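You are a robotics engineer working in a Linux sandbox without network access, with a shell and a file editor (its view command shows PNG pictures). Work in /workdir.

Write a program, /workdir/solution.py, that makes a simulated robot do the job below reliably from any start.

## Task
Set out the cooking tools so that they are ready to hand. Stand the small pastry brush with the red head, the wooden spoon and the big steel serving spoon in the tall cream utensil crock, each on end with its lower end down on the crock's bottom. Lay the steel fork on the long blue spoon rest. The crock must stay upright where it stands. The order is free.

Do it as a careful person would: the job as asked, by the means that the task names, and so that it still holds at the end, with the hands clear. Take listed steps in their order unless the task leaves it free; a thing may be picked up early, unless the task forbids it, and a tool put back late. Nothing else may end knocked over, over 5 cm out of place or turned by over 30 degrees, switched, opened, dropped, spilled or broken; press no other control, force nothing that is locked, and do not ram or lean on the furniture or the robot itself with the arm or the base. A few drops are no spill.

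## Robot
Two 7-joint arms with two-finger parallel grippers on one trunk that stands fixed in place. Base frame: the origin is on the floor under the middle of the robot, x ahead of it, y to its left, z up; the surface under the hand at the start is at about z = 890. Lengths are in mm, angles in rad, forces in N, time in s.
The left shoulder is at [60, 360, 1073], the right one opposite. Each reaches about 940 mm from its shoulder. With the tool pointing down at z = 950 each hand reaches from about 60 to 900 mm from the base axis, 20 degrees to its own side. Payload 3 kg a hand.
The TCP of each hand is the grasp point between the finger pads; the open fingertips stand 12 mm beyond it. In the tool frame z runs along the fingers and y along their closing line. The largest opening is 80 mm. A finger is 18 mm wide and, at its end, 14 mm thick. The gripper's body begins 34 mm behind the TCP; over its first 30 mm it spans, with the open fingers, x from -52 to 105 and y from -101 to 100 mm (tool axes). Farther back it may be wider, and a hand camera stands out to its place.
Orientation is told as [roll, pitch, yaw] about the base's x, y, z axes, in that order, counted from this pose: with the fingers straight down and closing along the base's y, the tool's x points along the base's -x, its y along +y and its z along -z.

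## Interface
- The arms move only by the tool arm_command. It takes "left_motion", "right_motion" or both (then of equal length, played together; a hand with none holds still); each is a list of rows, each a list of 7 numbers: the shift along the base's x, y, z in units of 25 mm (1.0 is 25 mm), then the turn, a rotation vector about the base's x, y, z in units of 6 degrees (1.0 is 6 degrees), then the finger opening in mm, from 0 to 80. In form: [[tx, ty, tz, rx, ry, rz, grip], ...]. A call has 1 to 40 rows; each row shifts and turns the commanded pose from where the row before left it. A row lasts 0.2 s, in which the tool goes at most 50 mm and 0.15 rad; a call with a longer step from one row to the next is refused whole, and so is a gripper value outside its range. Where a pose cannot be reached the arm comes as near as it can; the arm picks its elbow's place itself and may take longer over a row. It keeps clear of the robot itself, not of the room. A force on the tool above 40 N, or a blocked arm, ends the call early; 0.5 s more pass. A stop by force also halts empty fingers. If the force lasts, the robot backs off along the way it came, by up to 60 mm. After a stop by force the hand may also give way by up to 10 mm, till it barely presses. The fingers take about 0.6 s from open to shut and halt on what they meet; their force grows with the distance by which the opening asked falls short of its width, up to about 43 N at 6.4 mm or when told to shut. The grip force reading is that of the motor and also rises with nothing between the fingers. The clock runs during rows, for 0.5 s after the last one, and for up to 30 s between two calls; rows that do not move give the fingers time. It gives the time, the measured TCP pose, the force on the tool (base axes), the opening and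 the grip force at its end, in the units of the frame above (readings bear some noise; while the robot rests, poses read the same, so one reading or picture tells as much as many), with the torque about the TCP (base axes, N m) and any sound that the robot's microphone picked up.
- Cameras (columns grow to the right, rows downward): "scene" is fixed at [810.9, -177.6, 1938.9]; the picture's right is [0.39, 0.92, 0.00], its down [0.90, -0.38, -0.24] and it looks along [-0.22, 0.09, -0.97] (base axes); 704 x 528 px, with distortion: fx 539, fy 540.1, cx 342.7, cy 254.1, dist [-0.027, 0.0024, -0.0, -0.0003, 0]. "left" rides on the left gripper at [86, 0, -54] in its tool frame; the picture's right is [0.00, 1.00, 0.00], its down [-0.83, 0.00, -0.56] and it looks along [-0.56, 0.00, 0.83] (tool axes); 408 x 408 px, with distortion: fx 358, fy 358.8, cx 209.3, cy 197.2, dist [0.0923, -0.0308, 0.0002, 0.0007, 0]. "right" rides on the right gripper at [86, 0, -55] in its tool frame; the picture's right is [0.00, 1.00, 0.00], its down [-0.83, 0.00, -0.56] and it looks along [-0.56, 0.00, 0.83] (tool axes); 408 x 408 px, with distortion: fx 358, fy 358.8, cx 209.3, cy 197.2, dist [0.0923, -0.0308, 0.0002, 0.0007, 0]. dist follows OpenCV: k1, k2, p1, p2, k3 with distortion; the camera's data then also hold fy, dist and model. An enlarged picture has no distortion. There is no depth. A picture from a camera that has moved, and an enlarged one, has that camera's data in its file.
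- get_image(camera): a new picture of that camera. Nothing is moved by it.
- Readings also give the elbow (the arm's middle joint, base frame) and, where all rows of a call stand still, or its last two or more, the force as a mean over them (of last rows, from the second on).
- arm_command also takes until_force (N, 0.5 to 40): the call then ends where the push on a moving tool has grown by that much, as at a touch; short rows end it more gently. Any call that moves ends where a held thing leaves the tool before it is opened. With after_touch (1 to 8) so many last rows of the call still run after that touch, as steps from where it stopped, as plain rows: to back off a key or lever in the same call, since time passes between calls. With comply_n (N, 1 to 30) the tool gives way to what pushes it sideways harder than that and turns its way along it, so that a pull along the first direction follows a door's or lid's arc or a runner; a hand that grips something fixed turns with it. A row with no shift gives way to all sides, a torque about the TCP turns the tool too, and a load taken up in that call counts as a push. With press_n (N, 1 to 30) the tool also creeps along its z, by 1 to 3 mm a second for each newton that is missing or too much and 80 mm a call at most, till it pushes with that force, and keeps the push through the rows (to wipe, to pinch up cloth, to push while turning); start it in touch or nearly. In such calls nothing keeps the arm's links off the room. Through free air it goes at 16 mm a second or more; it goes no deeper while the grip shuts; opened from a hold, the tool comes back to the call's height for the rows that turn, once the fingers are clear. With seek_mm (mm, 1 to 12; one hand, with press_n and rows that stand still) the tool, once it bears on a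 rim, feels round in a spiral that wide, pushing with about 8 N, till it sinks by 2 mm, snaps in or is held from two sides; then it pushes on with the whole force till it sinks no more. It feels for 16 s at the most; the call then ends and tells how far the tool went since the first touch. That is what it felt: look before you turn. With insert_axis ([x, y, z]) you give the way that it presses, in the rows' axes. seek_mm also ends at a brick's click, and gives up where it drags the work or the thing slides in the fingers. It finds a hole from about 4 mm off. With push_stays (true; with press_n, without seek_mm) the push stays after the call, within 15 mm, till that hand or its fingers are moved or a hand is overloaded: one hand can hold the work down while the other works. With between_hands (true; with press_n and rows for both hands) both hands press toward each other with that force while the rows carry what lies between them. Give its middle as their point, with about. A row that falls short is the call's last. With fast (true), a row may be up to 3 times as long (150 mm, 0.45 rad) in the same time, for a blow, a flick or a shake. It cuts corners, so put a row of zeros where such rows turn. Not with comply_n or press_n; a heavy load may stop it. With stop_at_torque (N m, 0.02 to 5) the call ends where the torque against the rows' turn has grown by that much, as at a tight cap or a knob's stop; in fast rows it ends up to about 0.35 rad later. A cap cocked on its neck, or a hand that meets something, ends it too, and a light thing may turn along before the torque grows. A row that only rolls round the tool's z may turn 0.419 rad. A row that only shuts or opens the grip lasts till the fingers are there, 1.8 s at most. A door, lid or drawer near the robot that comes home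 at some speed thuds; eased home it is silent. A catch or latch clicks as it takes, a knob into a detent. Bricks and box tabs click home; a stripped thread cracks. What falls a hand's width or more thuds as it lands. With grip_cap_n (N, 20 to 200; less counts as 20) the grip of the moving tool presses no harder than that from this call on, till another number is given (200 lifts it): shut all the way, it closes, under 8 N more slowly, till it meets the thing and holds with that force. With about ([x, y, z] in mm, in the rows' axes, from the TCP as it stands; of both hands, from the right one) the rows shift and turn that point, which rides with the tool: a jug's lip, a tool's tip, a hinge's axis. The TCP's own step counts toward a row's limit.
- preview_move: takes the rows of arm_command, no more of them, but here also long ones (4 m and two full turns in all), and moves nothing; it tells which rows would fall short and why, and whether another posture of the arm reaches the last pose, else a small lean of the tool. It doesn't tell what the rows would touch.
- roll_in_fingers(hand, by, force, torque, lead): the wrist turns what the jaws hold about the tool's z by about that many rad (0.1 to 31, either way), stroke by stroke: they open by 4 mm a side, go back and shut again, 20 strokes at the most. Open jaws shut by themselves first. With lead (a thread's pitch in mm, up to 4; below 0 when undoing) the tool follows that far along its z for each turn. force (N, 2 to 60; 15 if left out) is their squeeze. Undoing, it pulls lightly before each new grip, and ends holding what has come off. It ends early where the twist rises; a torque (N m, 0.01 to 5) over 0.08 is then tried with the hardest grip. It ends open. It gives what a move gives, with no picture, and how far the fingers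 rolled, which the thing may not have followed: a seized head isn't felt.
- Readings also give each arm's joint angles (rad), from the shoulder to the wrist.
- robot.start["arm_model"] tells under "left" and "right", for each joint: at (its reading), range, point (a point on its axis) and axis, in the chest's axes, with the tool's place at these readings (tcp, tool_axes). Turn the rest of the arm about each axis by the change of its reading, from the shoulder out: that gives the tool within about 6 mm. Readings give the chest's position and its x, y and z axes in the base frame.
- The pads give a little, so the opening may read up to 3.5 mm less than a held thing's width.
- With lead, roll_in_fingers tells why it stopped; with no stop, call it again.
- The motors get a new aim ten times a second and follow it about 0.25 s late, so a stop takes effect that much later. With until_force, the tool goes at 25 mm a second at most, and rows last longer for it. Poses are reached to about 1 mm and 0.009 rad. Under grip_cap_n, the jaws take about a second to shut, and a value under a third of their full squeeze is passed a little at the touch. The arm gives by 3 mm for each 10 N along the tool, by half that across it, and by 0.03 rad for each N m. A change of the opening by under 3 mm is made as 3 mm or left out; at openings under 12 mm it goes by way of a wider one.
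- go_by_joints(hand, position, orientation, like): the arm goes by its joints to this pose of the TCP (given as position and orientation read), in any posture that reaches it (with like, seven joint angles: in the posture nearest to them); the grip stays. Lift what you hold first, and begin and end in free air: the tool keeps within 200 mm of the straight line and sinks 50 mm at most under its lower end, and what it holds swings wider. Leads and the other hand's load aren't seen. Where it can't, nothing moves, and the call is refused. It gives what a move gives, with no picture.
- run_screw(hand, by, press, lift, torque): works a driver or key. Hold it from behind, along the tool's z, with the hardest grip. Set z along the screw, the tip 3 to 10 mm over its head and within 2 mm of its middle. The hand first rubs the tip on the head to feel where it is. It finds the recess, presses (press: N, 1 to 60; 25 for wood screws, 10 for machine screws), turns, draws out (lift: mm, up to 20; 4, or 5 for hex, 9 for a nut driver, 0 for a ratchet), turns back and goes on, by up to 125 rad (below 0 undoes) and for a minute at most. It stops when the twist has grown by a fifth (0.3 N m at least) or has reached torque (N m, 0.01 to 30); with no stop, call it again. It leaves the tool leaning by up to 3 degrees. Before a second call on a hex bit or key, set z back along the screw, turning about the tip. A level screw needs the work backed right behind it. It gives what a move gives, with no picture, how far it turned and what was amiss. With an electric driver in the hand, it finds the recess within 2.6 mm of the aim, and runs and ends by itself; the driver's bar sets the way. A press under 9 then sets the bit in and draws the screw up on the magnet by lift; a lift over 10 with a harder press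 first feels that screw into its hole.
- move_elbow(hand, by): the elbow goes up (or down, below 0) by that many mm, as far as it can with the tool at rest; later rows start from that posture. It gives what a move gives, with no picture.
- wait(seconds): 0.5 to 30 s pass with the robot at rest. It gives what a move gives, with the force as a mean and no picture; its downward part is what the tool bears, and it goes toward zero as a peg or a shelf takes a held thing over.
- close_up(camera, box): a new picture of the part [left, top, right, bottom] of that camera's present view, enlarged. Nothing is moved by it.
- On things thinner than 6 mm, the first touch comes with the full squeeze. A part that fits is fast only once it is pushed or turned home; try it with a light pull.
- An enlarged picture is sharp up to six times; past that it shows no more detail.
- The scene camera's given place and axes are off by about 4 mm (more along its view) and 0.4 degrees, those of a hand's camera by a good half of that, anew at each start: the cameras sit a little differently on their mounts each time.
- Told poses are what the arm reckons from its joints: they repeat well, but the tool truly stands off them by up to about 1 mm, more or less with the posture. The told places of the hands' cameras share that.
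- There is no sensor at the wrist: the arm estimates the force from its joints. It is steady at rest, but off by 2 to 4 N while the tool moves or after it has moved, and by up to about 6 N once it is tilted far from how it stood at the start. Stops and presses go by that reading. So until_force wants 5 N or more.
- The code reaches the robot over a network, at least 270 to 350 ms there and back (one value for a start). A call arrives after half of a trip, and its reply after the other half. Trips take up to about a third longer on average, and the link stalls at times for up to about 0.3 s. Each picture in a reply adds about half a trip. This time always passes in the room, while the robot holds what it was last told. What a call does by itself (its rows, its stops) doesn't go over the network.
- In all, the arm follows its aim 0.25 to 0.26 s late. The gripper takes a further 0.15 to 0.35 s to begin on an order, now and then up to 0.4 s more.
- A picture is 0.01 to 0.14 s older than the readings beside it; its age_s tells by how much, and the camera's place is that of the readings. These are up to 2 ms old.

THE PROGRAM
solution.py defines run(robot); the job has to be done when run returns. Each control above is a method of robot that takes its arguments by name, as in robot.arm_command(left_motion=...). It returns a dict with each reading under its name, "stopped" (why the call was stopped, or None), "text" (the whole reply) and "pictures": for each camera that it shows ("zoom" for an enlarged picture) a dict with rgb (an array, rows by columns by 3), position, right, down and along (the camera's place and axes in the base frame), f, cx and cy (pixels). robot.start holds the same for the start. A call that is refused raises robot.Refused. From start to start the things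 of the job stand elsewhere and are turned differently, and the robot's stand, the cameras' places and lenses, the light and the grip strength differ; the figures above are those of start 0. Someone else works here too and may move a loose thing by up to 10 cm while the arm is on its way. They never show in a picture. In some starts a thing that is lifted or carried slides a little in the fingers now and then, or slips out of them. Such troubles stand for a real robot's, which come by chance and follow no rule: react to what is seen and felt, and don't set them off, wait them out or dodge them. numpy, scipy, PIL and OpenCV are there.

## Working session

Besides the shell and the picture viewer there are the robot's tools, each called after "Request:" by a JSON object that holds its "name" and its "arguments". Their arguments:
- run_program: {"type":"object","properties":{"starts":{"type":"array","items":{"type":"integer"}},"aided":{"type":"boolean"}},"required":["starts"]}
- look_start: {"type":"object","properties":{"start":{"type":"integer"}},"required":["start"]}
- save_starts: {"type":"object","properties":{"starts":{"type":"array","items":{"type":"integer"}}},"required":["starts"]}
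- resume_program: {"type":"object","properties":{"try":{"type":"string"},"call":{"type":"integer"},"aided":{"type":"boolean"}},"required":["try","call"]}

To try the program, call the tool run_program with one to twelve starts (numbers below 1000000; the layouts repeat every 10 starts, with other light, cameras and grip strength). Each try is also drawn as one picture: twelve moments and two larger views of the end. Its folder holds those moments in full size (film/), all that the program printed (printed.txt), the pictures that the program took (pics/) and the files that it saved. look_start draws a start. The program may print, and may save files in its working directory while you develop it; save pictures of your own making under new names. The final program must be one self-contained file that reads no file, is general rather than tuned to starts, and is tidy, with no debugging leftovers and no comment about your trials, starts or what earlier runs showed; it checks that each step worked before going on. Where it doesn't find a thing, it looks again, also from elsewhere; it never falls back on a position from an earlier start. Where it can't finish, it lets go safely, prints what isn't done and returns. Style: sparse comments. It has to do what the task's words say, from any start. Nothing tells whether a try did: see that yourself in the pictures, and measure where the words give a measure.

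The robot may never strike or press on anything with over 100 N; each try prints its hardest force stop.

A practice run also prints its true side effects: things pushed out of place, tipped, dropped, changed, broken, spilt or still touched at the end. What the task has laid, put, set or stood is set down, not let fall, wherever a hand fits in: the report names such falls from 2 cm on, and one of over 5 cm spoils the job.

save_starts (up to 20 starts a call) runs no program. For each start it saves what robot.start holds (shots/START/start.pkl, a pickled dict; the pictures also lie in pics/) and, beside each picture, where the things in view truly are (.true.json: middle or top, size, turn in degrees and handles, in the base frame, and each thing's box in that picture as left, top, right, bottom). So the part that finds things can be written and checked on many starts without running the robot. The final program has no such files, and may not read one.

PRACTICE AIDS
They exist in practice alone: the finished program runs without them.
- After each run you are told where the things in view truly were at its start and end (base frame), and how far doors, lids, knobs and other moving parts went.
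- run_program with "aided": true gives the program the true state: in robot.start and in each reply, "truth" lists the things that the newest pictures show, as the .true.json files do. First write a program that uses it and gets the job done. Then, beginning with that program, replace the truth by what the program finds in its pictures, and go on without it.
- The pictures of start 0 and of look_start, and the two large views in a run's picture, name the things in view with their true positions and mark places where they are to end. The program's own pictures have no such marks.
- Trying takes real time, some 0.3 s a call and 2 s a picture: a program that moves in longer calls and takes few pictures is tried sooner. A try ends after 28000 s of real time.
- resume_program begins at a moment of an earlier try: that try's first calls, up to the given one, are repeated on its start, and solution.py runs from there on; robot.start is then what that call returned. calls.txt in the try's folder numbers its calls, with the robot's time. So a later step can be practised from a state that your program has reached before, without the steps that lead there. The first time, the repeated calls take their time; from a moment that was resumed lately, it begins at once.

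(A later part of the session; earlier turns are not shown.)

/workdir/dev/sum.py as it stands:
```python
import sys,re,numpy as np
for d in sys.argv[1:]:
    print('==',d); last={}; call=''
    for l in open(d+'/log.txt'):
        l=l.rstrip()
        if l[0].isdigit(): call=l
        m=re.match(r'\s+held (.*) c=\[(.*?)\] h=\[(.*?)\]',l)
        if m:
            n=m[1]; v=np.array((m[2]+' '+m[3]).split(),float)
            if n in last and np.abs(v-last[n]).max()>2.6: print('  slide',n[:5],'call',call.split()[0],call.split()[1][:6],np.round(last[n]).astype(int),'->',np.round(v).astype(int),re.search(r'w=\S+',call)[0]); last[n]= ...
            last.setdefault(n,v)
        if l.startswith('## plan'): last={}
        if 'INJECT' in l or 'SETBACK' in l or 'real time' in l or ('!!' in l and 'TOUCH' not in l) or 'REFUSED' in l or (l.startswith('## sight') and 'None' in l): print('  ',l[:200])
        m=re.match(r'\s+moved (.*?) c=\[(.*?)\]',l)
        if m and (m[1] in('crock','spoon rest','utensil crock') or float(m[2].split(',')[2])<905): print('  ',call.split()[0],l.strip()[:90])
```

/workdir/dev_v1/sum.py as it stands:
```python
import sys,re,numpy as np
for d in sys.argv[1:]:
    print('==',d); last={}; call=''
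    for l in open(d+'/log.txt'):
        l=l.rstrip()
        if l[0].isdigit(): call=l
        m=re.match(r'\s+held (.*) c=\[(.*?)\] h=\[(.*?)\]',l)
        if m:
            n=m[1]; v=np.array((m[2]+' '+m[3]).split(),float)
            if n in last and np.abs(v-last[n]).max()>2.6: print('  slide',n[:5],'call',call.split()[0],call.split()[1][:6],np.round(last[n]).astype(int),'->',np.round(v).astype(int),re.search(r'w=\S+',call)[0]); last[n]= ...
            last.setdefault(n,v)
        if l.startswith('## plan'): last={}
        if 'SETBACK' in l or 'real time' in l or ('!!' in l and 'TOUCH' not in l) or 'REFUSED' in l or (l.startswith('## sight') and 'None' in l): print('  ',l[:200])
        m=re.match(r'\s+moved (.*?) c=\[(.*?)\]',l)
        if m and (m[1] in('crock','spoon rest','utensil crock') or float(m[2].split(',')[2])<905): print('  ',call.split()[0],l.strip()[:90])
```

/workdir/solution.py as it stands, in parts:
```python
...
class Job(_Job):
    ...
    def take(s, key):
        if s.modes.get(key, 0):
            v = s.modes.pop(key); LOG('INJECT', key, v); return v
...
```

```bash
cd /workdir; sed -i "s/if s.modes.get(key, 0):/if key in s.modes:/" dev/inject.py; grep -v '^[0-9]* close_up' runs/014_start70/log.txt | cut -c1-170 | awk '/## plan fork/{f=1} /## plan pastry/{f=0} f' | grep -v 'get_image\|## pic\|survey [csp w]\|held fork' | sed -n '8,200p' | cut -c1-150; python3 dev/sum.py runs/014_start7[0-8] | grep -v 'slide\|REFUSED\|real time\|SETBACK\|INJECT\|spoon rest' | cut -c1-120 | grep 'tilt\|==\|!!' | head -50
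```

```text
## width 6.50 4.60
27 arm_command r t=60.0 p=[498.3, -96.3, 996.0] w=6.5 F=[-3.5, -1.4, -2.2]
## INJECT flip fork
28 go_by_joints r t=61.5 p=[498.1, -96.7, 1066.3] w=6.5 F=[-0.4, -0.6, -1.6] dq=0.02
29 go_by_joints r t=63.8 p=[488.0, -96.4, 1064.3] w=6.5 F=[-1.6, -0.5, -3.1] dq=0.01
30 go_by_joints r t=65.2 p=[519.3, -96.6, 1040.1] w=6.5 F=[0.3, 0.1, 0.0] dq=0.02
31 arm_command r t=67.2 p=[552.0, -134.2, 1044.6] w=79.5 F=[-0.2, 0.3, -1.2]
      moved wooden spoon c=[620.0, -177.0, 898.0] yaw=89.0 tilt=0 z=[890.0, 906.0] h=[[618.0, -233.0, 896.0]]
      moved fork c=[591.0, -69.0, 901.0] yaw=-100.0 tilt=0 z=[890.0, 912.0] h=[[596.0, -42.0, 897.0]]
32 arm_command r t=68.6 p=[551.9, -134.2, 1105.3] w=79.5 F=[-0.2, -0.9, -1.6]
33 arm_command r t=70.9 p=[552.1, -134.7, 1104.4] w=0.0 F=[-0.2, -0.9, -1.5]
## SETBACK fork it slipped out of the fingers
34 arm_command r t=73.2 p=[552.1, -134.7, 1104.4] w=80.0 F=[-0.2, -0.9, -1.6]
35 go_by_joints r t=76.0 p=[339.7, -649.6, 1223.1] w=80.0 F=[-3.0, -0.7, -1.0] dq=0.02
## survey fork ([587.  -66.9 890. ] -100.50 0.81)
40 go_by_joints r t=91.3 p=[565.1, -185.2, 1071.8] w=80.0 F=[-0.8, -1.7, -0.8] dq=0.06
## sight fork ([ 2.82 -0.98  0.  ] -100.50 0.73 False)
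## plan fork right 88 196 0 1.52 0.72 spoon rest
42 go_by_joints r t=96.8 p=[604.9, -39.4, 994.6] w=80.0 F=[-1.6, -1.4, -1.2] dq=0.00
43 arm_command r t=100.1 p=[590.8, -57.7, 938.5] w=27.4 F=[-3.2, -1.3, 1.3]
## near fork [ 1.01 -0.41  0.  ] 0.45 0.72 0.64
45 arm_command r t=103.0 p=[590.8, -57.7, 918.0] w=27.4 F=[-2.0, -1.0, 1.0]
46 arm_command r t=106.1 p=[591.4, -57.5, 908.2] w=27.4 F=[-1.5, -1.7, 2.1] !! stopped in row 7 (right hand): TOUCH
      moved wooden spoon c=[618.0, -177.0, 901.0] yaw=88.0 tilt=15 z=[882.0, 920.0] h=[[616.0, -232.0, 902.0]]
## touch 896.20
47 arm_command r t=107.2 p=[590.7, -57.6, 910.3] w=27.4 F=[-0.7, -0.6, -0.5]
      moved wooden spoon c=[617.0, -177.0, 898.0] yaw=88.0 tilt=17 z=[884.0, 913.0] h=[[616.0, -233.0, 897.0]]
48 arm_command r t=109.1 p=[590.7, -57.6, 910.3] w=6.6 F=[-0.9, -0.7, -0.6]
      moved wooden spoon c=[619.0, -176.0, 898.0] yaw=91.0 tilt=24 z=[880.0, 917.0] h=[[620.0, -232.0, 896.0]]
## width 6.60 5.88
50 arm_command r t=112.0 p=[604.7, -40.1, 994.6] w=6.6 F=[-2.5, -0.1, -2.1]
      moved wooden spoon c=[621.0, -176.0, 898.0] yaw=91.0 tilt=13 z=[884.0, 911.0] h=[[621.0, -232.0, 896.0]]
## INJECT flip fork
51 go_by_joints r t=113.5 p=[605.0, -39.9, 1064.9] w=6.6 F=[-1.2, -1.4, -1.3] dq=0.02
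52 go_by_joints r t=116.8 p=[613.0, -97.1, 1082.2] w=6.6 F=[-2.2, -1.1, -1.0] dq=0.02
53 go_by_joints r t=118.8 p=[604.5, -39.4, 1039.7] w=6.6 F=[-2.5, 0.1, 1.0] dq=0.04
54 arm_command r t=120.7 p=[555.9, -30.9, 1037.4] w=80.0 F=[-0.8, 0.3, -0.4]
      moved wooden spoon c=[610.0, -178.0, 898.0] yaw=88.0 tilt=0 z=[890.0, 906.0] h=[[607.0, -233.0, 896.0]]
      moved fork c=[559.0, -20.0, 905.0] yaw=-130.0 tilt=4 z=[888.0, 922.0] h=[[577.0, 1.0, 903.0]]
55 arm_command r t=122.2 p=[555.9, -31.0, 1097.8] w=80.0 F=[-0.8, -1.6, 0.4]
56 arm_command r t=124.3 p=[555.8, -30.9, 1097.5] w=0.0 F=[-0.9, -1.6, 0.2]
## SETBACK fork it slipped out of the fingers
57 arm_command r t=126.5 p=[555.8, -30.9, 1097.5] w=80.0 F=[-1.0, -1.7, 0.2]
58 go_by_joints r t=129.2 p=[527.1, -505.6, 1153.7] w=80.0 F=[-2.0, -0.9, -2.2] dq=0.01
59 go_by_joints r t=131.8 p=[339.2, -649.9, 1222.7] w=80.0 F=[-1.5, 0.0, -0.1] dq=0.02
## survey fork ([553.9 -19.7 890. ] -129.85 0.81)
64 go_by_joints r t=147.2 p=[476.1, -112.2, 1071.6] w=80.0 F=[-1.4, -2.2, -0.2] dq=0.02
## sight fork ([6.84 2.25 0.  ] -130.40 0.62 False)
## plan fork right 103 196 -12 0.81 0.01 spoon rest
66 go_by_joints r t=154.8 p=[575.7, -14.5, 995.5] w=80.0 F=[-3.7, -0.8, 0.0] dq=0.05
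67 arm_command r t=158.1 p=[556.4, -22.6, 941.0] w=26.8 F=[-1.8, -1.0, 2.1]
## near fork [-7.  -0.1  0. ] 0.10 0.70 0.65
69 arm_command r t=161.1 p=[556.1, -21.6, 919.5] w=26.8 F=[-3.0, -1.5, 0.7]
70 arm_command r t=163.3 p=[556.1, -21.6, 905.8] w=26.8 F=[-2.6, -2.2, 0.6]
71 arm_command r t=165.2 p=[556.0, -21.7, 905.6] w=6.3 F=[-2.6, -2.1, 0.7]
## width 6.30 4.60
73 arm_command r t=168.2 p=[574.9, -14.5, 995.4] w=6.3 F=[-1.4, -1.9, -1.3]
74 go_by_joints r t=170.1 p=[626.0, -157.0, 996.0] w=6.3 F=[-2.2, -1.2, 1.0] dq=0.05
      held wooden spoon c=[49.   1.2 88.9] h=[ 95.5 -26.9  79.4] foot=890.0
75 go_by_joints r t=172.6 p=[816.4, -156.3, 989.4] w=6.3 F=[-2.6, -1.1, 1.3] dq=0.01
76 arm_command r t=175.1 p=[816.1, -156.0, 954.7] w=6.3 F=[-1.9, -0.6, 1.6]
## near spoon rest [4. 2. 0.] 1.20 0.68 0
78 arm_command r t=177.5 p=[816.2, -156.2, 934.5] w=6.3 F=[-2.0, 0.3, 1.6]
79 arm_command r t=179.9 p=[816.6, -156.2, 920.4] w=6.3 F=[-2.2, -0.8, 2.2]
      moved spoon rest c=[823.0, -149.0, 904.0] yaw=-123.0 tilt=9 z=[884.0, 925.0] h=None
## laid 0.74
80 arm_command r t=181.7 p=[816.6, -156.2, 920.4] w=14.2 F=[-2.1, -0.9, 1.6]
      moved fork c=[816.0, -150.0, 911.0] yaw=-122.0 tilt=9 z=[896.0, 926.0] h=[[831.0, -127.0, 907.0]]
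      moved spoon rest c=[821.0, -148.0, 904.0] yaw=-123.0 tilt=0 z=[890.0, 918.0] h=None
81 arm_command r t=183.8 p=[816.3, -156.4, 989.6] w=14.2 F=[-1.4, -2.2, -0.7]
82 arm_command r t=186.3 p=[816.3, -156.3, 989.6] w=80.0 F=[-1.5, -2.2, -0.3]
83 go_by_joints r t=188.2 p=[752.9, -261.5, 1065.8] w=80.0 F=[-3.0, -0.5, 0.2] dq=0.03
## sight spoon rest ([-0.98 -4.48  0.  ] -122.10 0.70 False)
## sight fork ([-0.57  6.27  0.  ] -122.25 0.70 False)
## on rest -5.01 -3.82 -0.15 0.70
85 go_by_joints r t=193.6 p=[339.7, -649.4, 1223.4] w=80.0 F=[-2.1, -2.6, -0.2] dq=0.02
86 go_by_joints l t=196.9 p=[556.7, 434.9, 1168.3] w=80.0 F=[2.9, -0.7, -2.1] dq=0.01
87 go_by_joints l t=199.5 p=[539.0, 37.2, 1108.2] w=80.0 F=[0.6, 0.8, -3.8] dq=0.01
## sight pastry brush ([7.4 0.4 0. ] -178.50 0.89 False)
== runs/014_start70
   31 moved wooden spoon c=[620.0, -177.0, 898.0] yaw=89.0 tilt=0 z=[890.0, 906.0] h=[[618.0, -2
   31 moved fork c=[591.0, -69.0, 901.0] yaw=-100.0 tilt=0 z=[890.0, 912.0] h=[[596.0, -42.0, 89
   46 moved wooden spoon c=[618.0, -177.0, 901.0] yaw=88.0 tilt=15 z=[882.0, 920.0] h=[[616.0, -
   47 moved wooden spoon c=[617.0, -177.0, 898.0] yaw=88.0 tilt=17 z=[884.0, 913.0] h=[[616.0, -
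   48 moved wooden spoon c=[619.0, -176.0, 898.0] yaw=91.0 tilt=24 z=[880.0, 917.0] h=[[620.0, -
   50 moved wooden spoon c=[621.0, -176.0, 898.0] yaw=91.0 tilt=13 z=[884.0, 911.0] h=[[621.0, -
   54 moved wooden spoon c=[610.0, -178.0, 898.0] yaw=88.0 tilt=0 z=[890.0, 906.0] h=[[607.0, -2
== runs/014_start71
   54 arm_command l t=111.1 p=[561.4, 364.7, 1048.4] w=80.1 F=[1.3, 2.0, -0.9] !! heard: thud
   54 moved pastry brush c=[460.0, 245.0, 896.0] yaw=124.0 tilt=0 z=[890.0, 901.0] h=[[481.0, 21
   78 moved pastry brush c=[505.0, 290.0, 903.0] yaw=146.0 tilt=5 z=[889.0, 917.0] h=[[537.0, 26
== runs/014_start72
== runs/014_start73
   37 moved fork c=[673.0, -99.0, 897.0] yaw=176.0 tilt=178 z=[883.0, 912.0] h=[[700.0, -101.0, 
   113 moved wooden spoon c=[612.0, -3.0, 895.0] yaw=2.0 tilt=174 z=[884.0, 906.0] h=[[557.0, -5.
== runs/014_start74
   68 moved pastry brush c=[418.0, 92.0, 896.0] yaw=-140.0 tilt=0 z=[890.0, 901.0] h=[[448.0, 11
== runs/014_start75
   55 arm_command r t=110.4 p=[505.2, 237.8, 1038.4] w=79.8 F=[1.0, 0.7, 1.6] !! right hand out of reach, approached as 
   55 moved pastry brush c=[573.0, 189.0, 895.0] yaw=-173.0 tilt=179 z=[888.0, 902.0] h=[[611.0,
   77 arm_command l t=154.4 p=[503.9, 178.7, 962.4] w=11.7 F=[-0.6, 1.7, 3.8] !! stopped in row 6 (left hand): the held 
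   77 moved pastry brush c=[573.0, 192.0, 895.0] yaw=-171.0 tilt=179 z=[888.0, 902.0] h=[[611.0,
   114 moved wooden spoon c=[594.0, -37.0, 898.0] yaw=-2.0 tilt=0 z=[890.0, 906.0] h=[[538.0, -35
   140 go_by_joints r t=283.2 p=[597.0, -62.5, 1048.7] w=0.0 F=[-0.9, -1.0, 2.6] dq=0.09 !! stopped (right hand): the he
   140 moved wooden spoon c=[568.0, -72.0, 898.0] yaw=2.0 tilt=1 z=[890.0, 906.0] h=[[513.0, -73.
== runs/014_start76
   71 moved pastry brush c=[444.0, 127.0, 896.0] yaw=19.0 tilt=0 z=[890.0, 901.0] h=[[407.0, 115
   152 moved serving spoon c=[539.0, 273.0, 897.0] yaw=-28.0 tilt=173 z=[870.0, 924.0] h=[[506.0,
== runs/014_start77
   31 moved fork c=[495.0, -33.0, 901.0] yaw=-80.0 tilt=0 z=[890.0, 912.0] h=[[491.0, -7.0, 897.
   52 arm_command r t=107.4 p=[514.3, -29.0, 1046.4] w=80.1 F=[-1.4, -0.7, 0.7] !! heard: thud
   52 moved fork c=[514.0, -23.0, 901.0] yaw=-80.0 tilt=0 z=[890.0, 912.0] h=[[509.0, 4.0, 897.0
== runs/014_start78
```

```bash
cd /workdir && cat dev/build.sh && dev/build.sh && wc solution.py
```

```text
#!/bin/bash
cd /workdir
if [ "$1" = dev ]; then cat dev/head.py dev/vision.py <(echo) dev/kin.py <(echo) dev/motion.py dev/job.py dev/logger.py > solution.py
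else cat dev/head.py dev/vision.py <(echo) dev/kin.py <(echo) dev/motion.py dev/job.py | grep -v '^ *LOG(' > solution.py; fi
python3 -m py_compile solution.py && wc -l solution.py
1204 solution.py
 1204  8024 64099 solution.py
```

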